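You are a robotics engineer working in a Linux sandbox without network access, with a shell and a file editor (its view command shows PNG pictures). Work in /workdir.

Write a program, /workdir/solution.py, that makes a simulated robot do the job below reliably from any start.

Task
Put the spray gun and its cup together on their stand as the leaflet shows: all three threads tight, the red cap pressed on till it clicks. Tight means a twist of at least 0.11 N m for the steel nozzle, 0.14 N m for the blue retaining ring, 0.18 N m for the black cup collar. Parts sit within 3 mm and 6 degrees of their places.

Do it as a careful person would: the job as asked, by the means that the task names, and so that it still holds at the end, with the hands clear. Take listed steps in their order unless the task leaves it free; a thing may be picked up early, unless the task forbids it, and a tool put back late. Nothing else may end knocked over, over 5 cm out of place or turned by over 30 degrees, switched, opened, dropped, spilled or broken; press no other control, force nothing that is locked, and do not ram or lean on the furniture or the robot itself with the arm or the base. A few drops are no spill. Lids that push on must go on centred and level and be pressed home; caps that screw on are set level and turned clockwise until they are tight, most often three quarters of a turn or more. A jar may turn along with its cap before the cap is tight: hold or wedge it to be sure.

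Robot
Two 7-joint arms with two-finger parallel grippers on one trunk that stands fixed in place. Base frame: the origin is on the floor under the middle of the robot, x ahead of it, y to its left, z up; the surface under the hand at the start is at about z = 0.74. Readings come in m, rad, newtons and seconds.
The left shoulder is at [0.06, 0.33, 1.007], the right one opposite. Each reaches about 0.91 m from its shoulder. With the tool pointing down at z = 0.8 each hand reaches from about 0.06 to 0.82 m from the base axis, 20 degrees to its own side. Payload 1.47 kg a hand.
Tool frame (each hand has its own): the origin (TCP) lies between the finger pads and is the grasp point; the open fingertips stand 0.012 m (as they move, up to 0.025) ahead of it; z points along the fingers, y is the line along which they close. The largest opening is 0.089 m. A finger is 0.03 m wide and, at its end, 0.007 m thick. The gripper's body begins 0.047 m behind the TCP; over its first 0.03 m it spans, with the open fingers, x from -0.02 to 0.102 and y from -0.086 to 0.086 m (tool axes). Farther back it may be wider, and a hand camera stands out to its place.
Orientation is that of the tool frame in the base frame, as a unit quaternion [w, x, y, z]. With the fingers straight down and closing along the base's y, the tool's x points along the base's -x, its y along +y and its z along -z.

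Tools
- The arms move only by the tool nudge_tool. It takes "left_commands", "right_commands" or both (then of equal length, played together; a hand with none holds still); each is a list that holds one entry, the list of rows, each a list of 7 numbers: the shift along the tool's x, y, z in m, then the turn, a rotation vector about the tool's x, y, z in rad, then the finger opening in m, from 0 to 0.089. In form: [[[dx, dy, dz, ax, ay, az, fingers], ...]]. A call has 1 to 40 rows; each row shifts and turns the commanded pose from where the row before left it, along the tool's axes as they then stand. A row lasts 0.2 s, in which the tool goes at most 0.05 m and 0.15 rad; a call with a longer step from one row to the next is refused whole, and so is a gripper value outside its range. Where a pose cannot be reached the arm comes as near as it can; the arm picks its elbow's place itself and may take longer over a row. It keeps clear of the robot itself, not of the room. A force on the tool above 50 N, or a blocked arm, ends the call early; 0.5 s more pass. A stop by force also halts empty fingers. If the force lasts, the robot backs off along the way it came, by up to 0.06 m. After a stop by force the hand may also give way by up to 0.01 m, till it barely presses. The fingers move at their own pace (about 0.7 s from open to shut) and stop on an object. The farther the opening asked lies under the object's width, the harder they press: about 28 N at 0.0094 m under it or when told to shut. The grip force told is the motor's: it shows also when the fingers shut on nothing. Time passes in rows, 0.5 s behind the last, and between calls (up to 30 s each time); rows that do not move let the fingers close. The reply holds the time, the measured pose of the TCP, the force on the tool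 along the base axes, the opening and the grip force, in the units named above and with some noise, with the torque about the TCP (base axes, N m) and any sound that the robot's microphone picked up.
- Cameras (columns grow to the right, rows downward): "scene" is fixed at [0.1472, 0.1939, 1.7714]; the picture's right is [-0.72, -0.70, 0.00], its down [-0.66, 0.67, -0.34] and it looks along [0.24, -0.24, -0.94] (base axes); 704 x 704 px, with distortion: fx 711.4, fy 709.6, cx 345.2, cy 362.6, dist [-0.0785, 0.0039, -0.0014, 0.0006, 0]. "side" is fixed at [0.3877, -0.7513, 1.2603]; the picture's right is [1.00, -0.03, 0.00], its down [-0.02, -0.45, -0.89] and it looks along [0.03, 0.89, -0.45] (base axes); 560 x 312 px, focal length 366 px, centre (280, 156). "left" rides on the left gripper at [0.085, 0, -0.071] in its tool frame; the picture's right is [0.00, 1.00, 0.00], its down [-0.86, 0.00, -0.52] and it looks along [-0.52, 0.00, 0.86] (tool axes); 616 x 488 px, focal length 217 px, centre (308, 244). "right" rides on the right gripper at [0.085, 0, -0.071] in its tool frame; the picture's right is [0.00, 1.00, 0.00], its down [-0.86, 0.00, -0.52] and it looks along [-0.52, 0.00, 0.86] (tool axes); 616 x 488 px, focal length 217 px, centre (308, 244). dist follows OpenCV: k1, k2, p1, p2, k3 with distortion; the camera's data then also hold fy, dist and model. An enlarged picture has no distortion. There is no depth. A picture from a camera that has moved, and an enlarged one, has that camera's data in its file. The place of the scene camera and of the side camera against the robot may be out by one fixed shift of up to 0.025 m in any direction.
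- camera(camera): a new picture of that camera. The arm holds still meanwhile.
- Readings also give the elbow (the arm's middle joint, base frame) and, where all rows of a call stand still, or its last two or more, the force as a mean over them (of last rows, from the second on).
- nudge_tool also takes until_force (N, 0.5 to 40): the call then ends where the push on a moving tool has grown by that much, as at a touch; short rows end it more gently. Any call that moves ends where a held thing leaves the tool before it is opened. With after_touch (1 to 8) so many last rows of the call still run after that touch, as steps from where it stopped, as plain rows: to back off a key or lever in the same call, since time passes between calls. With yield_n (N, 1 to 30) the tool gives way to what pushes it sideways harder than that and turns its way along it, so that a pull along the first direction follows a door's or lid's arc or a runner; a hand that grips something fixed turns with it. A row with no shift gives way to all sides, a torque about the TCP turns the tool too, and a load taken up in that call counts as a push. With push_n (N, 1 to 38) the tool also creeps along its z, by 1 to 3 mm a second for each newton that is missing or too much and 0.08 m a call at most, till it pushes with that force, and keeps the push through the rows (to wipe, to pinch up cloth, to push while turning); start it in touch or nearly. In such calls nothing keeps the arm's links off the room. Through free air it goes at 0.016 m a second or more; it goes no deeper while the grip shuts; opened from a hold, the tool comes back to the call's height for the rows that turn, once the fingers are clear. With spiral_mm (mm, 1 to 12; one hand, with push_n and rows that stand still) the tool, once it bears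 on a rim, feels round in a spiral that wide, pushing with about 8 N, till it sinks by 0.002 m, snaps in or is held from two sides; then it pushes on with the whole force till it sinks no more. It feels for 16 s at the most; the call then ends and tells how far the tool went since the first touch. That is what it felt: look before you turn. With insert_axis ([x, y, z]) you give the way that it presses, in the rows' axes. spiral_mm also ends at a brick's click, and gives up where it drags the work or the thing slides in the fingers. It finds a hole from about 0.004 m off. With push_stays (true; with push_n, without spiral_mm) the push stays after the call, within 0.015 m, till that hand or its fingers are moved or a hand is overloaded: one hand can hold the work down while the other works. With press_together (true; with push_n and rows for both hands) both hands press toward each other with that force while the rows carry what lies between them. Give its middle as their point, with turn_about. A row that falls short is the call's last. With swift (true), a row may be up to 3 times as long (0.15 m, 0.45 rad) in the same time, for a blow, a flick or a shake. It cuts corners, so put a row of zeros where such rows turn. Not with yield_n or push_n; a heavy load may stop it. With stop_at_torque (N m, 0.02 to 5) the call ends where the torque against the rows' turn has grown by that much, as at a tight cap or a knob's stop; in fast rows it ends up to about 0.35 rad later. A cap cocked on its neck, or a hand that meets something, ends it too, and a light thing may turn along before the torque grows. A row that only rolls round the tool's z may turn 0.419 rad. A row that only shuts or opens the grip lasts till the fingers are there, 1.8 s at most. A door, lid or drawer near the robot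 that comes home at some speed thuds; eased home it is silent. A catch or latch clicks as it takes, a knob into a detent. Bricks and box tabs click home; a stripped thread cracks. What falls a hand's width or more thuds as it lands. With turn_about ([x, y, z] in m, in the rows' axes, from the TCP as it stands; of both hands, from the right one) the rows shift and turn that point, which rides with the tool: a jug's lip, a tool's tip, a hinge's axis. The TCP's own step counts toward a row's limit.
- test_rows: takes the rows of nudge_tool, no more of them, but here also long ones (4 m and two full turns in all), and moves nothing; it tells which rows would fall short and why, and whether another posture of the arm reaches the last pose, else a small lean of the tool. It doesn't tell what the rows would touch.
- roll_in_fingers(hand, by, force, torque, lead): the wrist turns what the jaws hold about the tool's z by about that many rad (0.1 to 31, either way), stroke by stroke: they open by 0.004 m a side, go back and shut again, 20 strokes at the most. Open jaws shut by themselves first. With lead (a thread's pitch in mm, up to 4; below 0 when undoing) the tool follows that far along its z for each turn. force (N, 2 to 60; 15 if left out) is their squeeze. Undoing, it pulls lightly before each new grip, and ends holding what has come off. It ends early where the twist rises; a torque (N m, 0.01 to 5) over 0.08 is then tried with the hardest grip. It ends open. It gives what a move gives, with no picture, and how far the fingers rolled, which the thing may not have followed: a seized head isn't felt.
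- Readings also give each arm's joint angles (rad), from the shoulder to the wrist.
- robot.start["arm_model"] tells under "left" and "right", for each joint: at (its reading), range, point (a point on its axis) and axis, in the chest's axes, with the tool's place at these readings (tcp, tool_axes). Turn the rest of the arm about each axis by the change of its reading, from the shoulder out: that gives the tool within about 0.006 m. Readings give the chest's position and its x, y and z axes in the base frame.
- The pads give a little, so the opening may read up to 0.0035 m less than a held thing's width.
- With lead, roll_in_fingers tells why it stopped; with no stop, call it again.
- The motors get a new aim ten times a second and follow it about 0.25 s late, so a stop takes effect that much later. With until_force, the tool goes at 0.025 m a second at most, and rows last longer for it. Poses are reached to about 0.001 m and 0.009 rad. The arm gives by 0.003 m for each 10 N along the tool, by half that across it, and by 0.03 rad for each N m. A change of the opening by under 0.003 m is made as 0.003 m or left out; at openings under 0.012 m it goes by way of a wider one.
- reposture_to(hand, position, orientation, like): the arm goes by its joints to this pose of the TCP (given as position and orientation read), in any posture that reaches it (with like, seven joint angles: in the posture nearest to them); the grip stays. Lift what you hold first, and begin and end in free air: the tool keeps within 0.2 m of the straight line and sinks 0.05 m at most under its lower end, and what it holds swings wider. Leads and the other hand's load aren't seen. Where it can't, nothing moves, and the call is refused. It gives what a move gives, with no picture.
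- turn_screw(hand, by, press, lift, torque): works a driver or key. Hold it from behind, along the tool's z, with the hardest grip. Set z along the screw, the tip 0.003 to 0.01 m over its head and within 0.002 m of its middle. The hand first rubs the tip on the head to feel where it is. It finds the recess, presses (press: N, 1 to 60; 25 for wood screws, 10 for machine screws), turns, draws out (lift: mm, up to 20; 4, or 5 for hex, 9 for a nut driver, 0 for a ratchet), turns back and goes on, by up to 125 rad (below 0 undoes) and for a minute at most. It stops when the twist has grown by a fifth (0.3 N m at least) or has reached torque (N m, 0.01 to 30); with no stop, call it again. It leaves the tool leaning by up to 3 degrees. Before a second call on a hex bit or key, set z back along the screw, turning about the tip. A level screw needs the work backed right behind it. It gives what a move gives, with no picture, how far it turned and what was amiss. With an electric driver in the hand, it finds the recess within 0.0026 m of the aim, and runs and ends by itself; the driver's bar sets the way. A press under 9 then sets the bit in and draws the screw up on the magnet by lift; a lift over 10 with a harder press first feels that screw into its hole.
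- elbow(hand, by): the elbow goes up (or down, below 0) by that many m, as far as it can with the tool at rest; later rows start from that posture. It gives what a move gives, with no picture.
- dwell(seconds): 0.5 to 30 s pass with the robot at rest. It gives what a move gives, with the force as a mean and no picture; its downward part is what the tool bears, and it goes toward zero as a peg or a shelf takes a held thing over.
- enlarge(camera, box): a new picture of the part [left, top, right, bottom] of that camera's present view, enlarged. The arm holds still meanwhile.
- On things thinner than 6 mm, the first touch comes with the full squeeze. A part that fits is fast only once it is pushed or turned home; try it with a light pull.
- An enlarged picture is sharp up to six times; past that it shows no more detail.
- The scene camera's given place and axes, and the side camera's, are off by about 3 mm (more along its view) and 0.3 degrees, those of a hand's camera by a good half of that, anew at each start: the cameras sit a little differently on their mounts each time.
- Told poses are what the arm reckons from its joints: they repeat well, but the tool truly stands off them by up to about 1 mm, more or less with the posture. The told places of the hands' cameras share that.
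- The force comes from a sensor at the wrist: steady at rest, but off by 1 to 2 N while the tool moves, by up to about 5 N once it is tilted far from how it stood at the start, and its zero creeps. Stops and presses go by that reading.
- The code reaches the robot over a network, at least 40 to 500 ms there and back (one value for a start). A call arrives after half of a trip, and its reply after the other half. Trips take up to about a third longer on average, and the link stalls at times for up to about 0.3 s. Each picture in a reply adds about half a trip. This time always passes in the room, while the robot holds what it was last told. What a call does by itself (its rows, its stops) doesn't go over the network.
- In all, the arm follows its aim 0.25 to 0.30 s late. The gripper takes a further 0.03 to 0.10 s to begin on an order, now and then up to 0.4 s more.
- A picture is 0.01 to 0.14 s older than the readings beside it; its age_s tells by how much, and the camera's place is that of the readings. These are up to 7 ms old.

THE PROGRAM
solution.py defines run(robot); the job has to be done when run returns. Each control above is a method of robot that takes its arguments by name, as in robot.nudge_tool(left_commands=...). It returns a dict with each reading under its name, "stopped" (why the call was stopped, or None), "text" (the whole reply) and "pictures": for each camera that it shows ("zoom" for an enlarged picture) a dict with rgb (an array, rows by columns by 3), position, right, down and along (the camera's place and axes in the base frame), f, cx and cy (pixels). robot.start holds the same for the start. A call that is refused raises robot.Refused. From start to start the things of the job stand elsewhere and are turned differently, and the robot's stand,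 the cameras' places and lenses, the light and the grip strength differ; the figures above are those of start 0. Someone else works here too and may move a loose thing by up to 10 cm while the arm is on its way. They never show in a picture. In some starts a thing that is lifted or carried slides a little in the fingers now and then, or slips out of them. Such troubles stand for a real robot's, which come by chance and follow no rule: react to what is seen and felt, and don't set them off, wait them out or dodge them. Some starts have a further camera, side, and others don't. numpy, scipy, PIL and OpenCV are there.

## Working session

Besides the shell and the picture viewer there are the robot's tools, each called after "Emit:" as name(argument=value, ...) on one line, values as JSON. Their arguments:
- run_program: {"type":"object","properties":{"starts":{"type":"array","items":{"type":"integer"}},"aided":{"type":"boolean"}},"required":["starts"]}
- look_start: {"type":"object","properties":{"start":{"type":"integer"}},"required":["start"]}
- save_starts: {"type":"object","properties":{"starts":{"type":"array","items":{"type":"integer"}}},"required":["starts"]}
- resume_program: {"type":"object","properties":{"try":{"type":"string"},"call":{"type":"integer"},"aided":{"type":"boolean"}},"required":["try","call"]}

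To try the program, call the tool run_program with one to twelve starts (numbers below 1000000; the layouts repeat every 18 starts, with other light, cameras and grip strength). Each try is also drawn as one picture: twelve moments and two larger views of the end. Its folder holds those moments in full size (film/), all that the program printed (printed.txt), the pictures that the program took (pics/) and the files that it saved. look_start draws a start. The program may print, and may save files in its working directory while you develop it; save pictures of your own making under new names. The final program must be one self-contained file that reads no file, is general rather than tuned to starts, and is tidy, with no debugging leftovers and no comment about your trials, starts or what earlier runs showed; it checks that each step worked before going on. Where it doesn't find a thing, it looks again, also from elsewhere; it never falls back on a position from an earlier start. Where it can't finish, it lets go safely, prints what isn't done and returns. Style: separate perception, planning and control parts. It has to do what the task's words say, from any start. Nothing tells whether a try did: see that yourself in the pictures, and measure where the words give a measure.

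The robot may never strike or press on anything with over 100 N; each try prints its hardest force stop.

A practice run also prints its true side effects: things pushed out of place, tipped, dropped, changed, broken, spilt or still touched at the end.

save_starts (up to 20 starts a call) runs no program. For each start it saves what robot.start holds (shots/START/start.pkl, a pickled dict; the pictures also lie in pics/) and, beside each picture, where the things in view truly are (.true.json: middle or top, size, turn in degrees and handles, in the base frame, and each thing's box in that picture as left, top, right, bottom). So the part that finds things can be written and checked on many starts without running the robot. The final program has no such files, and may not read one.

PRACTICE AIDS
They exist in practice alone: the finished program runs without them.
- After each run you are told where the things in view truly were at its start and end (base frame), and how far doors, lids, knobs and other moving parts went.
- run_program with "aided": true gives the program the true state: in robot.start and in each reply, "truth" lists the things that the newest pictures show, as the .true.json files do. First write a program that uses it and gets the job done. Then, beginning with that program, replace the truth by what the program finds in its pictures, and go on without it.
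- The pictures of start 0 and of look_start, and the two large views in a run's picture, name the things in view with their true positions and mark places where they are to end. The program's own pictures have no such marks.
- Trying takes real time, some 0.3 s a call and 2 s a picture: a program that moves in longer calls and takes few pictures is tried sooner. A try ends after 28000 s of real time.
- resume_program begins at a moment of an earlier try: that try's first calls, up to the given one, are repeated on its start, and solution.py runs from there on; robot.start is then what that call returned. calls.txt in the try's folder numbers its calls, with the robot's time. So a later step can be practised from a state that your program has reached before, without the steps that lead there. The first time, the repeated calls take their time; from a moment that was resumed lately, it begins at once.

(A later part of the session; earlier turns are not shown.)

```bash
cd /workdir; cat src/c_fitting.py src/d_survey.py
```

```text
# =============================================================================
# Perception: fitting shapes to pictures
# =============================================================================

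def sample(image, pixels):
    """Values of an image at (column, row) places; the border is repeated."""
    flat = (pixels.reshape(-1, 2) - 0.5).astype(np.float32)
    grid = np.resize(flat, (-(-len(flat) // 1024), 1024, 2))
    values = cv2.remap(image, grid, None, cv2.INTER_LINEAR, borderMode=cv2.BORDER_REPLICATE)
    return values.reshape(-1, *image.shape[2:])[:len(flat)].reshape(pixels.shape[:-1] + image.shape[2:])


def camera_axes(picture):
    return Rotation.from_matrix(np.stack([picture["right"], picture["down"], picture["along"]], 1)).as_matrix()


class View:
    """A picture of a hand's camera, with the pose of that hand and its opening."""

    def __init__(self, picture, tool, opening, mount_error):
        self.picture, self.rgb = picture, picture["rgb"]
        self.focal = picture["f"]
        self.centre = np.array([picture["cx"], picture["cy"]])
        self.size = np.array(self.rgb.shape[1::-1])
        self.told = Pose(picture["position"], camera_axes(picture))
        self.tool, self.opening = tool, opening
        self.camera = self.corrected(mount_error)
        self._tensors = {}

    def corrected(self, mount_error):
        """The camera's pose, given its shift and turn on the mount in its own axes."""
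        return self.told * Pose(mount_error[:3], turn(mount_error[3:]))

    def project(self, points, camera=None):
        local = (camera or self.camera).inward(points)
        return self.centre + self.focal * local[..., :2] / np.maximum(local[..., 2:], 1e-3)

    def pixels_per_metre(self, point):
        return self.focal / max(self.camera.inward(point)[2], 1e-3)

    def shows(self, points, margin=0.5 * MM):
        """Which points lie inside the picture and are not hidden by the hand itself?"""
        pixels = self.project(points)
        inside = ((pixels > 3) & (pixels < self.size - 3)).all(axis=-1)
        boxes = hand_boxes(self.opening)[:-2] + np.array([-margin, margin])[:, None]
        return inside & ~boxes_hide(boxes, self.tool.inward(points), self.tool.inward(self.camera.origin))

    def outlines(self, bodies, margin=3):
        """Mask of the picture's pixels that are covered by convex bodies, each given by its points."""
        mask = np.zeros(self.rgb.shape[:2], np.uint8)
        for body in bodies:
            cv2.fillConvexPoly(mask, cv2.convexHull(np.round(self.project(body)).astype(np.int32)), 1)
        return cv2.dilate(mask, np.ones((2 * margin + 1,) * 2, np.uint8)).astype(np.float32)

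    def contrast(self, pixels, normals, blur):
        """Squared colour gradient across and along an edge, in units of the picture's grain."""
        blur = round(blur * 4) / 4
        if blur not in self._tensors:
            image = cv2.GaussianBlur(np.log(self.rgb.astype(np.float32) + 25), (0, 0), blur)
            dx, dy = (cv2.Sobel(image, cv2.CV_32F, *order, scale=blur / 8) for order in ((1, 0), (0, 1)))
            tensor = np.stack([(dx * dx).sum(2), (dx * dy).sum(2), (dy * dy).sum(2)], 2)
            self._tensors[blur] = tensor / (3 * np.median(tensor[..., 0] + tensor[..., 2]) + 0.025 ** 2)
        xx, xy, yy = np.moveaxis(sample(self._tensors[blur], pixels), -1, 0)
        across = np.maximum(xx * normals[..., 0] ** 2 + 2 * xy * normals[..., 0] * normals[..., 1]
                            + yy * normals[..., 1] ** 2, 0)
        return across, xx + yy - across

    def edge_score(self, pixels, normals, blur):
        """Near 1 on a clear edge with this normal, near -1 on one that crosses it."""
        across, along = self.contrast(pixels, normals, blur)
        return (across - along) / (across + along + 2 * np.sqrt(across) + 1)


@dataclass
class Fit:
    pose: Pose
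    support: float          # share of the expected edges that the pictures show


def expected_edges(view, shape, pose, others=(), spacing=MM):
    """Edge points of a posed shape (in its own frame) that a view shows, and their normals in it."""
    points, directions = shape.edges(pose.inward(view.camera.origin), spacing)
    world = pose.outward(points)
    seen = view.shows(world)
    for other, other_pose in others:
        seen &= ~other.hides(other_pose.inward(world), other_pose.inward(view.camera.origin))
    along = unit(view.project(pose.outward(points + 0.1 * MM * directions)) - view.project(world))
    return points[seen], np.stack([-along[seen, 1], along[seen, 0]], 1)


def edge_scores(view, shape, pose, shifts, step, others=(), pool=np.mean):
    """How well the shape's edges meet edges of the picture, for each shift of its pose."""
    points, normals = expected_edges(view, shape, pose, others, max(2 * step, shape.radius / 8))
    if len(points) < 12:
        return np.zeros(len(shifts))
    blur = np.clip(0.5 * step * view.pixels_per_metre(pose.origin), 1.0, 9.0)
    return pool(view.edge_score(view.project(pose.outward(points) + shifts[:, None]), normals, blur), axis=1)


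def search(views, shape, pose, reach, others=(), directions=np.eye(3)[:2]):
    """Shift the pose along two directions, by up to reach, to where the edges fit best."""
    while True:
        step = max(reach / 12, 0.25 * MM)
        line = np.arange(-np.ceil(reach / step), np.ceil(reach / step) + 1) * step
        shifts = np.stack(np.meshgrid(line, line), -1).reshape(-1, 2) @ directions
        scores = sum(edge_scores(view, shape, pose, shifts, step, others) for view in views)
        pose = pose.shifted(shifts[np.argmax(scores)])
        if step < 0.5 * MM:
            return pose
        reach = 2.5 * step


def snap(view, shape, pose, reach, others=()):
    """Find, for each expected edge point, the picture's edge within reach of it."""
    points, normals = expected_edges(view, shape, pose, others)
    if not len(points):
        return points, normals, normals, np.zeros(0)
    reach = max(reach * view.pixels_per_metre(pose.origin), 1.5)
    offsets = np.linspace(-reach, reach, 25)
    pixels = view.project(pose.outward(points))
    across, along = view.contrast(pixels[:, None] + normals[:, None] * offsets[:, None], normals[:, None], 1.25)
    strength = np.sqrt(across)
    inner = strength[:, 1:-1]
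    peaks = (inner > strength[:, :-2]) & (inner >= strength[:, 2:]) & (across > 3 * along)[:, 1:-1]
    trust = peaks * inner ** 2 / (inner ** 2 + 1)
    best = np.argmax(trust * np.sqrt(inner) * np.exp(-1.5 * (offsets[1:-1] / reach) ** 2), axis=1)
    rows = np.arange(len(points))
    before, at, after = (strength[rows, best + k] for k in range(3))
    fraction = np.clip(0.5 * (before - after) / np.minimum(before - 2 * at + after, -1e-9), -0.5, 0.5)
    found = offsets[best + 1] + fraction * (offsets[1] - offsets[0])
    return points, normals, pixels + normals * found[:, None], trust[rows, best]


def edge_misfit(view, matches, pose, camera=None):
    """Weighted distances (in units of 0.15 mm) between expected and found edges."""
    points, normals, found, trust = matches
    gaps = ((view.project(pose.outward(points), camera) - found) * normals).sum(axis=1)
    return np.sqrt(trust) * gaps / max(0.15 * MM * view.pixels_per_metre(pose.origin), 0.5)


def support(views, shape, pose, others=()):
    trust = np.concatenate([snap(view, shape, pose, 0.4 * MM, others)[3] for view in views])
    return float(trust.mean()) if len(trust) >= 20 else 0.0


def refine(views, shape, start, height_slack=0.0, tilt_slack=0.0, others=()):
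    """Least-squares pose of a shape; the slacks tell how far its height and tilt may be off."""
    slack = np.array([0.02, 0.02, height_slack, tilt_slack, tilt_slack])
    free = slack > 0

    def posed(values):
        change = np.zeros(6)
        change[:5][free] = values * slack[free]
        return Pose(start.origin + change[:3], start.axes @ turn(change[3:]))

    def misfit(values):
        pose = posed(values)
        return np.concatenate([edge_misfit(v, m, pose) for v, m in zip(views, matches)] + [values] * 4)

    values = np.zeros(free.sum())
    for reach in (1.0 * MM, 0.7 * MM, 0.5 * MM, 0.4 * MM):
        matches = [snap(view, shape, posed(values), reach, others) for view in views]
        values = least_squares(misfit, values, loss="cauchy", x_scale="jac", max_nfev=12).x
    return Fit(posed(values), support(views, shape, posed(values), others))


def locate(views, shape, guess, reach, height_slack=0.0, tilt_slack=0.0, others=()):
    return refine(views, shape, search(views, shape, guess, reach, others), height_slack, tilt_slack, others)


class Marks:
    """The edges that a hand's camera shows on a part just gripped; they tell later how far it has slid."""

    BLUR = 1.5

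    def __init__(self, view, shape, pose):
        skin = shape.skin(12000)
        points = pose.outward(skin[~shape.hides(skin, pose.inward(view.camera.origin))])
        points = points[view.shows(points, margin=-MM)]
        angles = np.radians(np.arange(35, 146, 10))
        normals = np.stack([np.cos(angles), np.sin(angles)], 1)
        scores = view.edge_score(view.project(points)[:, None], normals, self.BLUR)
        best = np.argsort(-scores.max(axis=1))[:len(points) // 10]
        self.points, self.normals = view.tool.inward(points[best]), normals[scores[best].argmax(axis=1)]
        self.score = scores[best].max(axis=1).mean()

    def slide(self, view):
        """How far down the marks have gone, and how well they match there."""
        slides = np.arange(-5, 22, 0.25) * MM
        pixels = view.project(view.tool.outward(self.points) - slides[:, None, None] * UP)
        scores = view.edge_score(pixels, self.normals, self.BLUR).mean(axis=1)
        return slides[np.argmax(scores)], scores.max() / self.score


# =============================================================================
# Perception: finding the things on the bench
# =============================================================================

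BENCH_AREA = np.array([[0.24, -0.42], [0.96, 0.54]])
WOOD = np.array([150.0, 125.0, 95.0])


class Overview(View):
    """Overlapping enlargements from one place, joined and balanced so that the bench has a standard colour."""

    def __init__(self, tiles):
        focal = tiles[0].focal
        corners = np.array([(np.array([0 * t.size, t.size]) - t.centre) * focal / t.focal for t in tiles])
        centre, size = -corners[:, 0].min(axis=0), np.ptp(corners.reshape(-1, 2), axis=0).astype(int)
        canvas = np.full((size[1], size[0], 3), np.nan, np.float32)
        rays = (np.stack(np.meshgrid(*map(np.arange, size)), -1) + 0.5 - centre) / focal
        for tile in tiles:
            pixels = rays * tile.focal + tile.centre
            covered = ((pixels > 0) & (pixels < tile.size)).all(axis=-1)
            colours, before = sample(tile.rgb.astype(np.float32), pixels[covered]), canvas[covered]
            shared = ~np.isnan(before[:, 0])
            if shared.any():
                colours *= np.median((before[shared] + 1) / (colours[shared] + 1), axis=0)
            canvas[covered] = np.where(shared[:, None], before, colours)
        picture = {**tiles[0].picture, "rgb": np.nan_to_num(canvas), "f": focal, "cx": centre[0], "cy": centre[1]}
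        super().__init__(picture, tiles[0].tool, tiles[0].opening, np.zeros(6))
        self.camera = tiles[0].camera
        middle = grid_over(np.array([[0.38, -0.28], [0.68, 0.40]]), 5 * MM, BENCH).reshape(-1, 3)
        self.rgb *= WOOD / np.median(sample(self.rgb, self.project(middle[self.shows(middle)])), axis=0)
        red, green, blue = cv2.split(np.log((cv2.GaussianBlur(self.rgb, (0, 0), 1) + 8) / (WOOD + 8)))
        self.tints = np.stack([(red + green + blue) / 3, red - green, green - blue], -1).astype(np.float32)

    def tints_at(self, points):
        """Colours against wood at points in space; zero where the picture does not show them."""
        flat = points.reshape(-1, 3)
        return (sample(self.tints, self.project(flat)) * self.shows(flat)[:, None]).reshape(points.shape)

    def colour_misfit(self, part, feet):
        """How unlike the part's colour the picture is, if the part stood at these feet."""
        inside = feet[..., None, :] + part.shape.inner_points(24)
        return part.colour_misfit(sample(self.tints, self.project(inside)).mean(axis=-2))

    def likely_places(self, part, stand, covered, count=3):
        """Where colour and edges suggest that the part stands, outside the covered pixels; best first."""
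        coarse = 3 * MM
        middles = stand.outward(grid_over(BENCH_TOP, coarse, BENCH + part.perch + part.shape.height / 2)).reshape(-1, 3)
        feet = middles[sample(covered, self.project(middles)) < 0.5] - part.middle
        feet = feet[norm(self.tints_at(feet + part.shape.inner_points(1))[:, 1:]) > 0.04]
        misfits = self.colour_misfit(part, feet)
        feet, misfits = feet[misfits < 9], misfits[misfits < 9]
        fine = grid_over(np.array([[-1, -1], [1, 1]]) * coarse / 4, coarse / 2, 0).reshape(-1, 3)
        cells = np.floor(feet[:, :2] / 0.06) @ [1, 1000]
        places, scores = [np.zeros((0, 3))], [np.zeros(0)]
        for cell in np.unique(cells):
            middle = feet[cells == cell].mean(axis=0)
            places.append((feet[cells == cell][:, None] + fine).reshape(-1, 3))
            scores.append(edge_scores(self, part.shape, Pose(middle), places[-1] - middle, coarse / 2)
                          - np.repeat(misfits[cells == cell], len(fine)) / 60)
        places, scores, best = np.concatenate(places), np.concatenate(scores), []
        while len(best) < count and len(scores) and scores.max() > 0.05:
            best.append(places[np.argmax(scores)])
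            apart = norm(places - best[-1]) > part.shape.radius + 4 * MM
            places, scores = places[apart], scores[apart]
        return best


def find_plate(overviews):
    """The middle and the heading (up to a half turn) of the stand's grey plate."""
    step = 3 * MM
    points = grid_over(BENCH_AREA, step, PLATE)
    grey = np.mean([np.clip(-view.tints_at(points)[..., 2] / 0.1, 0, 1) for view in overviews], axis=0) ** 2
    offsets = grid_over(np.array([[-55, -55], [55, 55]]) * step, step, 0)
    best = (-np.inf,)
    for angle in np.radians(np.arange(0, 180, 3)):
        outside = (np.abs(offsets @ turn(UP * angle))[..., :2] - STAND_HALF_SIZE).max(axis=-1)
        inner, outer = (outside < 0) & (outside > -0.015), (outside > 0) & (outside < 0.012)
        score = cv2.filter2D(grey, -1, inner / inner.sum() - outer / outer.sum())
        best = max(best, (score.max(), angle, np.argmax(score)))
    return points.reshape(-1, 3)[best[2]], best[1]


def find_stand(overviews):
    """The stand's frame: on the floor under the gun's axis, with x towards the cup's seat."""
    middle, angle = find_plate(overviews)
    fits = []
    for towards_seat in (angle, angle + np.pi):
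        guess = Pose(middle - STAND_MIDDLE * heading(towards_seat), turn(UP * towards_seat))
        fits += [locate([view], GUN_HEAD, guess.at_height(NECK), 0.012) for view in overviews]
    best = max(fits, key=lambda fit: fit.support)
    return best.pose.at_height(0) if best.support > 0.5 else None


def calibrate(views, landmarks):
    """A camera's error on its mount and the places of some landmarks, from views all round them.

    The landmarks are (shape, rough place) pairs of known height; each view comes with its landmark's index.
    Returns None unless the views agree.
    """
    rays = []
    for view, index in views:
        shape, place = landmarks[index]
        fit = locate([view], shape, Pose(place), 0.010)
        if fit.support > 0.35:
            rays.append((view, index, unit(view.camera.inward(fit.pose.origin))))

    def places(values):
        return [place + np.append(shift, 0) for (_, place), shift in zip(landmarks, values[6:].reshape(-1, 2))]

    def misfit(values):
        gaps = [np.cross(ray, view.corrected(values[:6]).inward(places(values)[index])) for view, index, ray in rays]
        return np.concatenate([np.ravel(gaps) / (0.3 * MM), values[:3] / 0.004, values[3:6] / 0.006])

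    if min(sum(index == k for _, index, _ in rays) for k in range(len(landmarks))) < 2:
        return None
    result = least_squares(misfit, np.zeros(6 + 2 * len(landmarks)), x_scale=MM, loss="soft_l1")
    agreed = np.median(norm(result.fun[:-6].reshape(-1, 3))) < 2
    return (result.x[:6], places(result.x)) if agreed else None


def sightings(overviews, part, stand, covered):
    """Poses at which the overviews seem to show a part; a support of 1 stands for a usual, clear sight."""
    def rated(view, pose):
        pose = search([view], part.shape, pose, 2 * MM)
        edges = support([view], part.shape, pose) / part.clarity
        return Fit(pose, max(edges - view.colour_misfit(part, pose.origin) / 50, 0))

    fits = []
    for finder in overviews:
        for place in finder.likely_places(part, stand, covered[finder]):
            first = rated(finder, Pose(place))
            if first.support < 0.6:
                continue
            ray = first.pose.origin + UP * part.shape.height / 2 - finder.camera.origin
            options = []
            on_plate = (np.abs(stand.inward(place)[:2] - [STAND_MIDDLE, 0]) < STAND_HALF_SIZE + 0.01).all()
            for rise in {0.0, -part.perch, (PLATE - BENCH) * on_plate - part.perch}:
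                pose = first.pose.shifted(ray * rise / ray[2])
                second = max([rated(view, pose).support for view in overviews if view is not finder], default=0)
                options.append(Fit(pose, 0.7 * first.support + 0.3 * max(second, 0.4) - 0.04 * (rise != 0)))
            fits.append(max(options, key=lambda fit: fit.support))
    return fits


def find_parts(overviews, parts, stand, bodies):
    """Poses of those parts that the overviews show beside the known bodies; plain ones are sought first."""
    found, bodies = {}, list(bodies)
    for part in sorted(parts, key=lambda part: -np.hypot(*part.colour[1:]) * part.shape.radius):
        covered = {view: view.outlines(bodies, 0) for view in overviews}
        best = max(sightings(overviews, part, stand, covered), key=lambda fit: fit.support, default=None)
        if best and best.support > 0.63:
            found[part] = best.pose
            bodies.append(best.pose.outward(part.shape.rims()))
    return found


def find_sheets(overviews, stand, bodies):
    """Points on whatever is made of paper or card, taken to lean back like the leaflet."""
    step = 6 * MM
    points = stand.outward(grid_over(BENCH_TOP + [[0, -0.10], [0.05, 0]], step, BENCH))
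    paper = np.zeros(points.shape[:2], np.uint8)
    for view in overviews:
        bright, red, yellow = np.moveaxis(view.tints_at(points), -1, 0)
        pale = (bright > -0.1) & (yellow < -0.06) & (red > -0.2) & (sample(view.outlines(bodies), view.project(points)) == 0)
        _, labels, statistics, _ = cv2.connectedComponentsWithStats(pale.astype(np.uint8))
        paper |= pale & (statistics[labels, 2:4].max(axis=-1) * step > 0.15)
    count, labels = cv2.connectedComponents(paper)
    sheets = []
    for label in range(1, count):
        sheet = np.zeros_like(paper)
        cv2.fillConvexPoly(sheet, cv2.convexHull(cv2.findNonZero((labels == label).astype(np.uint8))), 1)
        heights = np.minimum(2 * step * cv2.distanceTransform(sheet, cv2.DIST_L2, 5), 0.26)
        sheets.append((points + UP * heights[..., None])[sheet > 0])
    return sheets


def find_clutter(overviews, stand, bodies):
    """Points on top of the low things that are neither bare bench nor one of the known bodies."""
    points = stand.outward(grid_over(BENCH_TOP, 3 * MM, BENCH + 0.012))
    bare = strange = np.zeros(points.shape[:2], bool)
    for view in overviews:
        odd = norm(view.tints_at(points)[..., 1:]) > 0.08
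        bare = bare | (~odd & view.shows(points.reshape(-1, 3)).reshape(odd.shape))
        strange = strange | (odd & (sample(view.outlines(bodies, 5), view.project(points)) == 0))
    solid = cv2.morphologyEx((strange & ~bare).astype(np.uint8), cv2.MORPH_OPEN, np.ones((4, 4), np.uint8))
    return points[solid > 0] + UP * 0.004


def measure_part(views, part, guess, reach, heights, others):
    """The fit of an upright part in the last of some close views, or None; the parallax picks one of the heights."""
    pose = search(views[-1:], part.shape, guess, reach, others)
    if len(views) > 1:
        ray = pose.origin + part.middle - views[-1].camera.origin
        fits = [refine(views, part.shape, pose.shifted(ray * (z - pose.origin[2]) / ray[2]), others=others) for z in heights]
        pose = max(fits, key=lambda fit: fit.support).pose
    fit = refine(views[-1:], part.shape, pose, others=others)
    return fit if fit.support > 0.5 * part.clarity else None


def height_on_axis(view, part, place, others):
    """By how much a part on a known axis stands above its place, and the support for that."""
    rises = np.arange(-4, 2000 * (part.entry - part.rest + 0.012)) * MM / 2
    play = grid_over(np.array([[-0.5, -0.5], [0.5, 0.5]]) * MM, 0.5 * MM, 0).reshape(-1, 3)
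    best = Fit(place, 0.0)
    for band in np.array_split(rises, len(rises) // 10):
        middle = place.shifted(UP * band.mean())
        shifts = (play + (band - band.mean())[:, None, None] * UP).reshape(-1, 3)
        pose = middle.shifted(shifts[np.argmax(edge_scores(view, part.shape, middle, shifts, 0.4 * MM, others))])
        best = max(best, Fit(pose, support([view], part.shape, pose, others)), key=lambda fit: fit.support)
    return best.pose.origin[2] - place.origin[2], best.support


def horn_heading(views, cap):
    """The direction (up to a half turn) in which the air cap's two horns lie."""
    starts = np.concatenate([HORN_TOP, HORN_TOP * [-1, -1, 1]])
    ends = np.roll(starts.reshape(2, 4, 3), 1, axis=1).reshape(8, 3)
    points = starts + np.linspace(0.1, 0.9, 7)[:, None, None] * (ends - starts)
    play = grid_over(np.array([[-1, -1], [1, 1]]) * MM, 0.2 * MM, 0).reshape(-1, 1, 1, 3)

    def score(view, pose):
        along = unit(view.project(pose.outward(ends)) - view.project(pose.outward(starts)))
        blur = np.clip(0.3 * MM * view.pixels_per_metre(cap.origin), 1, 4)
        scores = view.edge_score(view.project(pose.outward(points) + play), along[:, ::-1] * [-1, 1], blur)
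        return scores.mean(axis=(1, 2)).max()

    angles = np.radians(np.arange(0, 180, 0.5))
    return max(angles, key=lambda angle: sum(score(view, Pose(cap.origin, turn(UP * angle))) for view in views))
```

```bash
cd /workdir; cat src/d_tipped.py src/e_bench.py src/g_reach.py src/h_grasp.py
```

```text
# =============================================================================
# Perception: parts that have fallen
# =============================================================================

TINT_STEP = 2 * MM
LEVELS = BENCH + np.array([0, 0.008, 0.016])        # the bench, the stand's plate and the decks of the parts block


def bench_tints(overviews, stand, bodies):
    """A grid over the bench, and each overview's colours there; NaN where the hand or a body is in the way."""
    points = stand.outward(grid_over(BENCH_TOP, TINT_STEP, BENCH + 0.008))
    layers = []
    for view in overviews:
        tints = view.tints_at(points)
        hidden = (tints == 0).all(axis=-1) | (sample(view.outlines(bodies), view.project(points)) > 0)
        layers.append(np.where(hidden[..., None], np.nan, tints))
    return points, np.array(layers)


def new_things(points, tints, former_tints, part, last_place, count=3):
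    """Places where something has turned up that may be a lost part; the likeliest first."""
    known = np.nan_to_num([*former_tints, 0 * former_tints[0]])
    change = np.min([norm((tints - np.roll(layer, shift, (0, 1))) / [0.3, 0.07, 0.07]) for layer in known
                     for shift in ((0, 0), (1, 0), (-1, 0), (0, 1), (0, -1))], axis=0)
    evidence = np.clip(change - 0.6, 0, 1) / (1 + part.colour_misfit(tints) / 30)
    seen = np.isfinite(evidence).sum(axis=0)
    score = cv2.GaussianBlur(np.nansum(evidence, axis=0) / (1 + seen / 2), (0, 0), 0.4 * part.size / TINT_STEP)
    score /= 1 + norm((points - last_place)[..., :2]) / 0.3
    places = []
    while len(places) < count and score.max() > 0.05:
        places.append(points.reshape(-1, 3)[np.argmax(score)])
        score[norm(points - places[-1]) < part.size + 0.015] = 0
    return places


def fit_anyhow(views, part, point, reach, others):
    """The pose of a part that lies near a point in any attitude, from close views.

    It is the pose that explains the most edges, with a liking for those that rest low and on a known level.
    """
    shape = COILS if part is SPRING else part.shape
    edge_length = np.pi * shape.outline[:, 0].sum() + 2 * shape.height

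    def total(scores, axis):
        return np.maximum(scores, -0.25).sum(axis)

    def best_shifted(middle, axes, shifts, step):
        pose, grain = Pose(middle - axes @ part.middle, axes), 0.6 * MM if part is SPRING else step
        matched = np.mean([edge_scores(view, shape, pose, shifts, grain, others, total) for view in views], axis=0)
        lowest = pose.origin[2] - shape.hang(axes)
        gaps = np.abs(lowest + shifts[:, 2:] - LEVELS).min(axis=1)
        scores = (matched * max(2 * grain, shape.radius / 8) / edge_length
                  - 0.1 * (middle[2] - lowest) / part.size - 10 * np.clip(gaps - step, 0, 4 * MM))
        return Fit(pose.shifted(shifts[np.argmax(scores)]), scores.max())

    def polished(fit, step):
        cube = np.array(list(product((-step, 0, step), repeat=3)))
        turns = [turn(way / part.size) for way in cube[cube[:, 2] == 0]]
        for _ in range(3):
            fit = max((best_shifted(fit.pose.outward(part.middle), fit.pose.axes @ more, cube, step) for more in turns),
                      key=lambda fit: fit.support)
        return fit

    step, fits = min(part.size / 10, shape.radius / 2), []
    square = np.array([[-reach, -reach], [reach, reach]])
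    shifts = np.concatenate([grid_over(square, step, rise).reshape(-1, 3) for rise in LEVELS - BENCH])
    for index, tilt in enumerate(np.arccos(np.linspace(1, 0, 300) if part.reversible else np.linspace(1, -1, 600))):
        axes = leaning(index * GOLDEN_ANGLE, tilt)
        fits.append(best_shifted(np.append(point[:2], BENCH + shape.hang(axes) + axes[2] @ part.middle), axes, shifts, step))
    for count in (20, 6, 3):
        fits.sort(key=lambda fit: -fit.support)
        unlike = [fit for index, fit in enumerate(fits)
                  if all(fit.pose.axes[:, 2] @ better.pose.axes[:, 2] < 0.97 for better in fits[:index])]
        step = max(step / 2, 0.5 * MM)
        fits = [polished(fit, step) for fit in unlike[:count]]
    best = max(fits, key=lambda fit: fit.support)
    gap = min(best.pose.origin[2] - part.shape.hang(best.pose.axes) - LEVELS, key=abs)
    return Fit(best.pose.shifted(-UP * gap * (abs(gap) < 2 * MM)), best.support)


# =============================================================================
# What is known of the bench
# =============================================================================

class Bench:
    """Where the stand, the parts and everything else that may be in the way are."""

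    def __init__(self, stand):
        self.stand = stand
        self.loose = {}
        self.fitted = []
        self.block = None
        self.sheets, self.clutter = [], np.zeros((0, 3))
        self.grid = self.tints = self.first_tints = None

    @property
    def stand_heading(self):
        return np.arctan2(*self.stand.axes[1::-1, 0])

    def home(self, name):
        return self.stand.outward([0, 0, NECK] if name == "gun" else [SEAT_FROM_GUN, 0, PLATE])

    def place_of(self, part):
        return Pose(self.home(part.home) + UP * part.rest)

    def is_on_stand(self, part):
        """Is the part fitted, or does it at least sit over its place?"""
        over = part in self.loose and norm((self.loose[part].origin - self.home(part.home))[:2]) < 0.005
        return over or part in self.fitted

    def solids(self, without=None):
        """The round things, as (shape, pose) pairs."""
        return ([(GUN_HEAD, Pose(self.home("gun"))), (CUP_SEAT, Pose(self.home("seat")))]
                + [(part.shape, self.place_of(part)) for part in self.fitted if part is not without]
                + [(part.shape, pose) for part, pose in self.loose.items() if part is not without])

    def solids_near(self, point, without=None, distance=0.09):
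        return [(shape, pose) for shape, pose in self.solids(without) if norm((pose.origin - point)[:2]) < distance]

    def bodies(self, without=None):
        """The stand and the parts as convex bodies, the stand's plate first."""
        return ([self.stand.outward(box_points(box)) for box in STAND_BOXES]
                + [pose.outward(shape.rims()) for shape, pose in self.solids(without)])

    def obstacles(self, without=None):
        """Points on top of all that stands on the bench."""
        low = [self.clutter]
        if self.block:
            beside = (np.abs(self.block.inward(self.clutter)[:, :2] - [0.005, 0]) > [0.085, 0.03]).any(axis=1)
            low = [self.clutter[beside]] + [self.block.outward(box_points(box)) for box in BLOCK_BOXES]
        return np.concatenate(self.bodies(without) + self.sheets + low)

    def surface_at(self, point):
        """The height of the bench, the stand's plate or the parts block at a point."""
        tops = [high[2] for frame, boxes in ((self.stand, STAND_BOXES[:1]), (self.block, BLOCK_BOXES)) if frame
                for low, high in boxes if ((low < frame.inward(point)) & (frame.inward(point) < high))[:2].all()]
        return max(tops, default=BENCH)

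    def top_at(self, home):
        """The height of what has been put together at the gun or in the seat."""
        return max(pose.origin[2] + shape.height for shape, pose in self.solids_near(self.home(home), distance=2 * MM))

    def survey(self, overviews, parts):
        """Find these parts, and all else that stands about, afresh; a hidden part keeps its last place."""
        last_seen = {part: self.loose.pop(part) for part in parts if part in self.loose}
        printed = [sheet * [1, 1, 0] + UP * BENCH for sheet in find_sheets(overviews, self.stand, self.bodies())]
        for ignored in (printed, []):
            missing = [part for part in parts if part not in self.loose]
            self.loose.update(find_parts(overviews, missing, self.stand, self.bodies()[1:] + ignored))
        self.loose = {**last_seen, **self.loose}
        self.sheets = find_sheets(overviews, self.stand, self.bodies())
        self.clutter = find_clutter(overviews, self.stand, self.bodies())
        tall = [body for body in self.bodies() if body[:, 2].max() > PLATE + 0.015]
        low = [pose.outward(part.shape.rims()) for part, pose in self.loose.items()]
        self.grid, self.tints = bench_tints(overviews, self.stand, tall + low)
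        if self.first_tints is None:
            self.first_tints = self.tints
        if NEEDLE in self.loose and GASKET in self.loose:
            way = self.loose[GASKET].origin - self.loose[NEEDLE].origin
            if abs(norm(way) - 0.056) < 0.006:
                self.block = Pose(self.loose[NEEDLE].origin * [1, 1, 0], turn(UP * np.arctan2(way[1], way[0])))

    def places_to_search(self, part, last_place):
        """Where a lost part may lie: where it seems to stand, then where something has turned up."""
        seen = [self.loose[part].origin] if part in self.loose else []
        return seen + new_things(self.grid, self.tints, self.first_tints, part, last_place)

    def forget_clutter(self, point, radius):
        self.clutter = self.clutter[norm((self.clutter - point)[:, :2]) > radius]


# =============================================================================
# Planning: what an arm can reach
# =============================================================================

WIDE_OPEN = 0.089


def tool_axes(camera_heading, lean=np.zeros(3)):
    """A hand that points down with its camera towards a heading, then leant by a rotation vector."""
    return turn(lean) @ turn(UP * (camera_heading - np.pi)) @ TOOL_DOWN


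def heading_and_lean(axes):
    axis = np.cross(-UP, axes[:, 2])
    lean = unit(axis) * np.arctan2(norm(axis), -axes[2, 2])
    camera_side = turn(-lean) @ axes[:, 0]
    return np.arctan2(camera_side[1], camera_side[0]), lean


class Reach:
    """An arm's workspace. Its wrist's roll runs from 0 to 2 pi; at both ends the camera faces the shoulder."""

    ROLL_MARGIN = 0.4

    def __init__(self, side, model, chest):
        joints = np.array(model["point"])
        self.side = side
        self.shoulder = joints[0] + chest
        self.span = norm(joints[3] - joints[0]) + norm(joints[4] - joints[3]) - 0.012
        wrist = (np.array(model["tool_axes"]) @ (joints[4] - model["tcp"]))
        self.wrist_back, self.wrist_aside = abs(wrist[2]), norm(wrist[:2])

    def bearing(self, point):
        return np.arctan2(*(point - self.shoulder)[1::-1])

    def spare(self, pose):
        """How much farther the arm could stretch at this pose."""
        way = pose.inward(self.shoulder) + [0, 0, self.wrist_back]
        return self.span - np.hypot(norm(way[:2]) - self.wrist_aside, way[2])

    def drawn_in(self, pose):
        """The pose, drawn level towards the shoulder as far as needed to be in reach."""
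        for _ in range(3):
            pose = pose.shifted(heading(self.bearing(pose.origin)) * min(self.spare(pose), 0))
        return pose

    def roll_of(self, pose):
        return (self.bearing(pose.origin) + np.pi - heading_and_lean(pose.axes)[0]) % (2 * np.pi)

    def roll_towards(self, goal, present):
        """The roll at a goal; just past the nominal end of the range, the wrist stays on its present side."""
        roll = self.roll_of(goal)
        near = present + wrap(roll - present)
        return near if -0.15 < near < 2 * np.pi + 0.15 else roll

    def pose(self, point, roll, lean=np.zeros(3)):
        return Pose(point, tool_axes(self.bearing(np.asarray(point)) + np.pi - roll, lean))

    def between(self, start, start_roll, goal, step):
        """Poses on the straight line from one pose to the next, a row apart."""
        goal_roll = self.roll_towards(goal, start_roll)
        start_lean, goal_lean = heading_and_lean(start.axes)[1], heading_and_lean(goal.axes)[1]
        swing = self.bearing(goal.origin) - self.bearing(start.origin) - (goal_roll - start_roll)
        count = int(max(norm(goal.origin - start.origin) / step,
                        (abs(swing) + norm(goal_lean - start_lean)) / 0.12)) + 1
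        first = heading_and_lean(start.axes)[0]
        return [Pose(start.origin + share * (goal.origin - start.origin),
                     tool_axes(first + share * swing, start_lean + share * (goal_lean - start_lean)))
                for share in np.arange(1, count + 1) / count]


# =============================================================================
# Planning: how to take a part and how to put it down
# =============================================================================

TRAVEL = 0.932          # nothing that is carried hangs lower than this
FINGER_GAP = 0.005
SQUEEZE = 0.006         # by which the fingers are asked to close on a part
ROLLS = np.linspace(Reach.ROLL_MARGIN, 2 * np.pi - Reach.ROLL_MARGIN, 25)


def clearance(tool, boxes, obstacles):
    """The least distance of the obstacles from boxes that are brought in along the tool's axis."""
    points = tool.inward(obstacles)[:, None]
    outside = np.maximum(np.maximum(boxes[:, 0] - [0, 0, 1] - points, points - boxes[:, 1]), 0)
    return float(norm(outside).min(initial=1.0))


def nearby(obstacles, point, above):
    """The obstacles that a hand working at a point could meet."""
    distance, height = norm((obstacles - point)[:, :2]), obstacles[:, 2] - point[2]
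    return obstacles[(obstacles[:, 2] > above) & (distance < np.clip(0.075 + 3 * height, 0.075, 0.2))]


@dataclass
class Grasp:
    """A hand's way to a part that stands upright: from the gate by the near pose to the pose that holds it."""

    reach: Reach
    axes: np.ndarray
    aside: float            # of the part's axis from the middle of the pads
    part: Part
    tips: float             # height of the fingertips over the part's foot

    @property
    def lean(self):
        return Pose(np.zeros(3), self.axes).tilt

    @property
    def opening(self):
        return self.part.width + 2 * FINGER_GAP

    def holding(self, foot):
        tips = max(self.tips, min(self.tips, self.part.ledge) + 0.015 * np.sin(self.lean))
        return Pose(foot + UP * tips - self.axes @ [self.aside, 0, fingertip_lead(self.part.width)], self.axes)

    def near(self, foot):
        rise = self.part.shape.height - self.tips + 0.016
        return self.holding(foot).shifted(-self.axes[:, 2] * rise)

    def gate(self, foot):
        return self.reach.drawn_in(self.holding(foot).shifted(-self.axes[:, 2] * (TRAVEL - foot[2]) / np.cos(self.lean)))

    def room(self, foot, obstacles):
        """How far the hand, and the part on its way up, stay from the obstacles."""
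        hand = np.concatenate([hand_boxes(self.opening), hand_boxes(self.part.width)[:2]])
        near, gate = self.near(foot), self.gate(foot)
        gaps = [clearance(self.holding(foot), hand, obstacles)]
        if self.lean > 0 or norm((gate.origin - near.origin)[:2]) > MM:
            load = self.holding(foot).inward(foot) + np.array([[-1, -1, -1], [1, 1, 0]]) * self.part.shape.radius
            gaps += [clearance(near.shifted(share * (gate.origin - near.origin)), np.append(hand, [load], 0), obstacles)
                     for share in (0.2, 0.4, 0.6)]
        return min(gaps)


def plan_grasp(part, foot, home, obstacles, reaches, rolls, upright_only=False):
    """The best way to take a part that stands at a foot; None if there is none.

    Best is an upright hand that also reaches the part's home, then room to spare, then little turning of the wrist.
    """
    perched = part.perch > 0 and abs(foot[2] - BENCH - part.perch) < MM
    tips = part.tips if perched else max(part.tips, 0)
    obstacles = nearby(obstacles, foot, foot[2] + (tips - 2 * MM if tips < 0 else 2 * MM))
    serves = [reach.spare(reach.pose(home + UP * (part.entry + part.tips + 0.045), np.pi)) > 0 for reach in reaches]
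    best, least = None, np.inf
    for lean in np.radians([0] if upright_only else [0, 7, -7, 14, -14, 21, -21, 28, -28]):
        for aside in (0, 0.005, -0.005) if lean or not part.twist else (0,):
            for reach, present, served in zip(reaches, rolls, serves):
                for roll in ROLLS if served or not upright_only else ():
                    upright = reach.pose(foot, roll).axes
                    grasp = Grasp(reach, turn(upright[:, 1] * lean) @ upright, aside, part, tips)
                    cost = (6 * (lean != 0 or not served) + 8 * abs(lean) + 200 * abs(aside)
                            + 0.15 * abs(roll - present) + 6 * norm((foot - reach.shoulder)[:2]))
                    if cost + 1.5 >= least or min(reach.spare(grasp.holding(foot)), reach.spare(grasp.near(foot))) < 0:
                        continue
                    room = grasp.room(foot, obstacles)
                    cost += 0.03 / np.clip(room, MM / 10, 0.02)
                    if room > 2.5 * MM and cost < least:
                        best, least = grasp, cost
    return best


def plan_placing(part, held, foot, obstacles, reach, present, rise, sweep=0.0, headings=np.arange(0, 6.28, 0.2)):
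    """The pose in which to bring a part (held at a pose in the hand) down by a rise to a foot; None if there is none.

    The hand must also be free to turn it on, clockwise, through a sweep.
    """
    obstacles = nearby(obstacles[norm((obstacles - foot)[:, :2]) > 0.033], foot, foot[2])
    hand, best, least = hand_boxes(part.width + 2 * FINGER_GAP), None, np.inf
    for angle in headings:
        poses = [Pose(foot, turn(UP * (angle - more))) for more in np.arange(0, sweep + 0.1, 0.2)]
        tools = [pose * held.inverse() for pose in poses]
        roll = reach.roll_of(tools[0])
        if ROLLS[0] <= roll <= ROLLS[-1] - sweep and reach.spare(tools[0].shifted(UP * rise)) > 0:
            room = min(clearance(tool, hand, obstacles) for tool in tools)
            cost = 0.15 * abs(roll - present) + 0.03 / np.clip(room, MM / 10, 0.02) + 5 * tools[0].tilt
            if room > 2.5 * MM and cost < least:
                best, least = poses[0], cost
    return best


def free_spots(part, bench, reach):
    """Places on the bench that an arm reaches with an upright hand, the roomiest first."""
    spots = bench.stand.outward(grid_over(BENCH_TOP + [[0.06], [-0.06]], 0.02, BENCH)).reshape(-1, 3)
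    spots = spots[(norm((spots - reach.shoulder)[:, :2]) < 0.68) & (spots[:, 0] > 0.32)]
    room = cKDTree(bench.obstacles(part)[:, :2]).query(spots[:, :2])[0] - part.size
    order = np.argsort(0.05 * norm(spots - bench.home(part.home)) - np.minimum(room, 0.05))
    return spots[order][room[order] > 0.015]


def plan_cup_hold(stand, seat):
    """The hand's pose that holds the cup by its wall: across the stand, from the robot's side, nearly level."""
    across = stand.axes[:, 1] * np.sign(stand.axes[:, 1] @ seat)
    upright = tool_axes(np.arctan2(across[1], across[0]))
    axes = turn(upright[:, 1] * np.radians(70)) @ upright
    return Pose(seat + UP * 0.034 - axes[:, 2] * 0.017, axes)


def plan_collar_hold(cup_hold, collar, turned):
    """The other hand's pose on the collar, leaning away from the hand at the cup and turned clockwise by an angle."""
    upright = tool_axes(heading_and_lean(cup_hold.axes)[0] - turned)
    axes = turn(upright[:, 1] * np.radians(-15)) @ upright
    return Pose(collar + UP * (COLLAR.tips + 0.003) - axes[:, 2] * fingertip_lead(COLLAR.width), axes)
```

```bash
cd /workdir; cat src/i_righting.py src/k_arm.py
```

```text
# =============================================================================
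# Planning: how to stand a fallen part up again
# =============================================================================

PAD_HALF_WIDTH = 0.015
FOREARM_BOX = np.array([[(-0.050, -0.055, -0.330), (0.050, 0.055, -0.230)]])


@dataclass
class Release:
    """How a hand lets go of a part over a level surface."""

    lean: float             # of the hand, towards its camera's side
    height: float           # of the TCP over the surface
    opening: float
    stands: bool            # or else it is left lying on its side
    cost: float


@dataclass
class Pinch:
    """A hold on a part in any attitude."""

    held: Pose              # the part's pose in the tool's frame
    width: float
    cost: float

    @property
    def opening(self):
        return self.width + 0.008


def hand_depth(openings, ups):
    """How far the hand reaches below the TCP, against each of some upward directions; its body gets a margin."""
    depths = [(-box_corners(hand_boxes(opening)) @ np.transpose(ups)).max(axis=1) for opening in openings]
    return np.max([np.maximum(depth.max(axis=0), depth[4:].max(axis=0, initial=0) + 0.004) for depth in depths], axis=0)


@lru_cache(maxsize=None)
def leans_and_depths(width):
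    """The leans at which a hand may let go, the upward direction in its frame at each, and its depth."""
    leans = np.radians(np.arange(-35, 81))
    ups = np.stack([np.sin(leans), 0 * leans, -np.cos(leans)], 1)
    return leans, ups, hand_depth([width, width + 2 * FINGER_GAP], ups) + 0.5 * MM


def plan_release(part, held, width):
    """The best lean for setting down a part that is held at a pose: so that it stands or, failing that, lies."""
    leans, ups, hand_depths = leans_and_depths(round(width, 4))
    cosines = ups @ held.axes[:, 2]
    tilts = np.arccos(np.clip(np.abs(cosines) if part.reversible else cosines, -1, 1))
    depths = (part.shape.outline @ [np.sqrt(np.maximum(1 - cosines ** 2, 0)), -cosines]).max(axis=0) - ups @ held.origin
    drops = np.maximum(hand_depths - depths, 0)
    risks = tilts / part.tipping_angle + drops / (2 * part.shape.radius)
    costs = np.where(risks < 0.8, 4 * risks, 5 + 3 * np.abs(tilts - np.pi / 2) + drops / 0.01) + 0.5 * np.abs(leans)
    best = np.argmin(costs)
    opening = min(max(width, 2 * part.shape.radius) + 2 * FINGER_GAP, WIDE_OPEN)
    return Release(leans[best], max(depths[best], hand_depths[best]), opening, risks[best] < 0.8, costs[best])


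@lru_cache(maxsize=None)
def pinches(part):
    """The sound holds on a part, across its axis or by its ends; those that serve best to stand it up come first."""
    def inset(points):
        return np.minimum(PAD_HALF_WIDTH - np.abs(points[..., 0]), -points[..., 2])

    def add(held, width, bite):
        if bite > 2.4 * MM and 0.008 < width < WIDE_OPEN - 0.008:
            held = held.shifted([0, 0, fingertip_lead(width)])
            found.append(Pinch(held, width, plan_release(part, held, width).cost + 0.006 / bite))

    found, skin = [], part.shape.skin(1500)
    radii, heights = part.shape.profile[:, ::10].reshape(-1, 2).T
    axis, length = heights[:, None] * UP, part.shape.height + part.horns
    for aside, depth in product(np.arange(-24, 25, 2) * MM, np.arange(-14, 22, 1.5) * MM):
        middle = np.array([aside, 0, -depth])
        for angle in np.radians(np.arange(0, 360, 7.5)):
            held = Pose(middle, turn([0, angle, 0])) * Pose(-part.middle)
            radius = np.abs(skin[inset(held.outward(skin)) > -1.5 * MM, 1]).max(initial=0)
            widest = np.abs(radii - radius - 0.1 * MM) < 0.2 * MM
            add(held, 2 * radius, inset(held.outward(axis[widest])).max(initial=0))
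        for angle in (np.pi / 2, -np.pi / 2):
            add(Pose(middle, turn([angle, 0, 0])) * Pose(-UP * length / 2), length, inset(middle))
    return sorted(found, key=lambda pinch: pinch.cost)


def way_up(tool):
    """The steepest direction in which the fingers can leave what stands between them."""
    return unit(UP - tool.axes[:, 1] * tool.axes[2, 1])


def headroom(tool, boxes, obstacles, least=0.0):
    """The least distance of the obstacles from boxes on the tool as it comes down; the search ends below least."""
    room = 1.0
    for rise in (0, 0.007, 0.015, 0.03, 0.06, 0.10, 0.15):
        room = min(room, clearance(tool.shifted(way_up(tool) * rise), boxes, obstacles))
        if room < least:
            break
    return room


def plan_pinch(part, pose, obstacles, reaches):
    """The best hold on a fallen part, as (reach, the tool's pose, pinch); None if there is none."""
    floor, middle = pose.origin[2] - part.shape.hang(pose.axes), pose.outward(part.middle)
    obstacles = nearby(obstacles, np.append(middle[:2], floor), floor + 2 * MM)
    axes = [pose.axes[:, 2], -pose.axes[:, 2]] if part.reversible else [pose.axes[:, 2]]
    frames = np.array([leaning(np.arctan2(y, x), np.arccos(np.clip(z, -1, 1))) @ turn(UP * spin)
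                       for x, y, z in axes for spin in np.radians(np.arange(0, 360, 15))])
    best, least = None, np.inf
    for pinch in pinches(part):
        if pinch.cost + 0.5 > least:
            break
        ups = frames[:, 2] @ pinch.held.axes.T
        usable = (ups[:, 2] < -np.cos(np.radians(42))) & (np.abs(ups[:, 1]) < np.sin(np.radians(32)))
        if not usable.any():
            continue
        for frame, up, depth in zip(frames[usable], ups[usable], hand_depth([pinch.width], ups[usable])):
            tool = Pose(middle - frame @ part.middle, frame) * pinch.held.inverse()
            if tool.origin[2] - depth < floor + 0.3 * MM:
                continue
            for reach in reaches:
                cost = pinch.cost + tool.tilt ** 2 + 3 * abs(up[1]) + 2 * norm((middle - reach.shoulder)[:2])
                in_reach = min(reach.spare(tool), reach.spare(tool.shifted(UP * 0.04))) > 0
                if cost + 0.5 < least and in_reach and ROLLS[0] < reach.roll_of(tool) < ROLLS[-1]:
                    room = headroom(tool, hand_boxes(pinch.opening), obstacles, 1.5 * MM)
                    cost += 0.005 / np.clip(room, MM / 10, 0.01)
                    if room > 1.5 * MM and cost < least:
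                        best, least = (reach, tool, pinch), cost
    return best


def plan_setting_down(part, held, release, spot, obstacles, reach, present):
    """The tool's pose that lets go of a part at a spot on the bench; None if there is none.

    A hand that leans far has to point away from its shoulder, and its wrist must not come close to that.
    """
    boxes = np.concatenate([hand_boxes(release.opening), FOREARM_BOX])
    obstacles = obstacles[norm((obstacles - spot)[:, :2]) < 0.4]
    rolls = ROLLS[np.abs(ROLLS - np.pi) < 0.8] if release.lean > 0.6 else ROLLS
    for roll in sorted(rolls, key=lambda roll: abs(roll - (np.pi if release.lean > 0.6 else present))):
        upright = reach.pose(spot, roll).axes
        axes = turn(upright[:, 1] * release.lean) @ upright
        tool = Pose(spot - axes @ held.outward(part.middle), axes).at_height(BENCH + release.height)
        wrist = tool.outward([0, 0, -reach.wrist_back])
        if (norm((wrist - reach.shoulder)[:2]) > 0.28 and reach.spare(tool.shifted(UP * 0.04)) > 0
                and headroom(tool, boxes, obstacles, 0.008) > 0.008):
            return tool
    return None


# =============================================================================
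# Control: one arm with its hand and camera
# =============================================================================

class Trouble(Exception):
    """A step did not go as planned."""


class Link:
    """The robot's controls, with its newest readings and all that it has heard."""

    def __init__(self, robot):
        self.robot, self.start = robot, robot.start
        self.readings, self.sounds = dict(robot.start), []

    def call(self, control, **arguments):
        try:
            reply = getattr(self.robot, control)(**arguments)
        except self.robot.Refused as refusal:
            raise Trouble(f"{control} was refused: {refusal}") from refusal
        self.readings.update(reply)
        self.sounds += [line for line in reply["text"].splitlines() if line.startswith("heard")]
        return reply

    @property
    def heard_click(self):
        return any("snap" in sound or "click" in sound for sound in self.sounds)


class Arm:
    """Moves one hand along straight lines and takes pictures with its camera."""

    def __init__(self, link, side):
        self.link, self.side = link, side
        self.reach = Reach(side, link.start["arm_model"][side], link.start["chest position"])
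        self.lens = link.start["pictures"][side]
        self.mount_error = np.zeros(6)
        self.asked_opening = min(self.opening, WIDE_OPEN)
        self.camera_in_tool = self.pose.inverse() * Pose(self.lens["position"], camera_axes(self.lens))

    # ---- readings ----

    def reading(self, name):
        return np.array(self.link.readings[f"{self.side}_{name}"], float)

    @property
    def pose(self):
        w, x, y, z = self.reading("orientation")
        return Pose(self.reading("position"), Rotation.from_quat([x, y, z, w]).as_matrix())

    @property
    def opening(self):
        return float(self.reading("gripper_width"))

    @property
    def grips(self):
        return self.reading("finger_force") > 4 and self.opening > 1.5 * MM

    @property
    def twist(self):
        return float(self.reading("torque")[2])

    @property
    def roll(self):
        """The wrist's roll, with the whole turns taken from its joint."""
        by_joint = np.pi + self.reading("joint angles")[6] * (1 if self.side == "right" else -1)
        return by_joint + wrap(self.reach.roll_of(self.pose) - by_joint)

    # ---- pictures ----

    def _view(self, picture):
        """The camera's place is reckoned from the tool's, so that both share the arm's error."""
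        placed = {**picture, "position": self.pose.outward(self.camera_in_tool.origin)}
        return View(placed, self.pose, self.opening, self.mount_error)

    def enlarge(self, centre, width):
        """An enlarged picture of the part of the camera's view that is so many pixels wide."""
        size = np.array(self.lens["rgb"].shape[1::-1])
        half = size * np.clip(width / size[0], 1 / 6, 1) / 2
        centre = np.clip(centre, half, size - half)
        box = np.round(np.concatenate([centre - half, centre + half])).astype(int).tolist()
        return self._view(self.link.call("enlarge", camera=self.side, box=box)["pictures"]["zoom"])

    def look_at(self, point, radius):
        """An enlarged picture of a ball in space."""
        local = (self.pose * self.camera_in_tool).inward(point)
        depth = max(local[2], 0.03)
        centre = np.array([self.lens["cx"], self.lens["cy"]]) + self.lens["f"] * local[:2] / depth
        return self.enlarge(centre, 2.6 * self.lens["f"] * radius * norm(local) / depth ** 2)

    def tiles(self):
        """Four enlargements that cover the bench from a survey pose."""
        focal, centre = self.lens["f"], np.array([self.lens["cx"], self.lens["cy"]])
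        outward = 1 if self.side == "left" else -1
        return [self.enlarge(centre + focal * np.array([across * outward, down]), 0.945 * focal)
                for across in (-0.66, 0.25) for down in (-0.75, -0.105)]

    # ---- motion ----

    def rows(self, waypoints, step=0.04):
        """Rows that lead through the waypoints and keep the wrist within its range."""
        rows, last, roll = [], self.pose, self.roll
        for goal in waypoints:
            for pose in self.reach.between(last, roll, goal, step):
                move = last.inverse() * pose
                rows.append([*move.origin.tolist(), *turn_vector(move.axes).tolist(), self.asked_opening])
                last = pose
            roll = self.reach.roll_towards(goal, roll)
        return rows

    def still(self, count):
        return [[0.0] * 6 + [self.asked_opening]] * count

    def play(self, rows, **options):
        """Play rows; returns why they were stopped, or None."""
        for first in range(0, len(rows), 40):
            options[f"{self.side}_commands"] = [rows[first:first + 40]]
            stopped = self.link.call("nudge_tool", **options)["stopped"]
            if stopped:
                return stopped
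        return None

    def move(self, *waypoints, step=0.04):
        """Go through free air."""
        for _ in range(3):
            stopped = self.play(self.rows(waypoints, step) + self.still(2))
            miss = self.pose.inverse() * waypoints[-1]
            if stopped:
                raise Trouble(f"the {self.side} arm was stopped: {stopped}")
            if norm(miss.origin) < 3 * MM and norm(turn_vector(miss.axes)) < 0.03:
                return
            waypoints = waypoints[-1:]
        raise Trouble(f"the {self.side} arm fell short by {norm(miss.origin):.3f} m")

    def settle(self, goal, tolerance=0.35 * MM):
        """Come as close to a nearby pose as the joints allow."""
        for _ in range(4):
            miss = self.pose.inverse() * goal
            if norm(miss.origin * [1, 1, 0.5]) < tolerance and norm(turn_vector(miss.axes)) < 0.008:
                return
            self.play(self.rows([goal]) + self.still(1))

    def feel(self, goal, force, step=2 * MM):
        """Go slowly towards a pose till the push has grown by a force; tells whether it did."""
        return self.play(self.rows([goal], step) + self.still(2), until_force=force) is not None

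    def back_off(self, distance):
        self.move(self.reach.drawn_in(self.pose.shifted(-self.pose.axes[:, 2] * distance)))

    def raise_elbow(self):
        """An elbow that has swung out winds up the arm's first joint, the more so if the upper arm leans back."""
        joints = self.reading("joint angles")
        if abs(joints[2]) > (0.25 if joints[1] < 0.1 else 0.55):
            self.link.call("elbow", hand=self.side, by=0.3)

    def set_opening(self, opening):
        self.asked_opening = float(np.clip(opening, 0, WIDE_OPEN))
        self.play(self.still(3))
```

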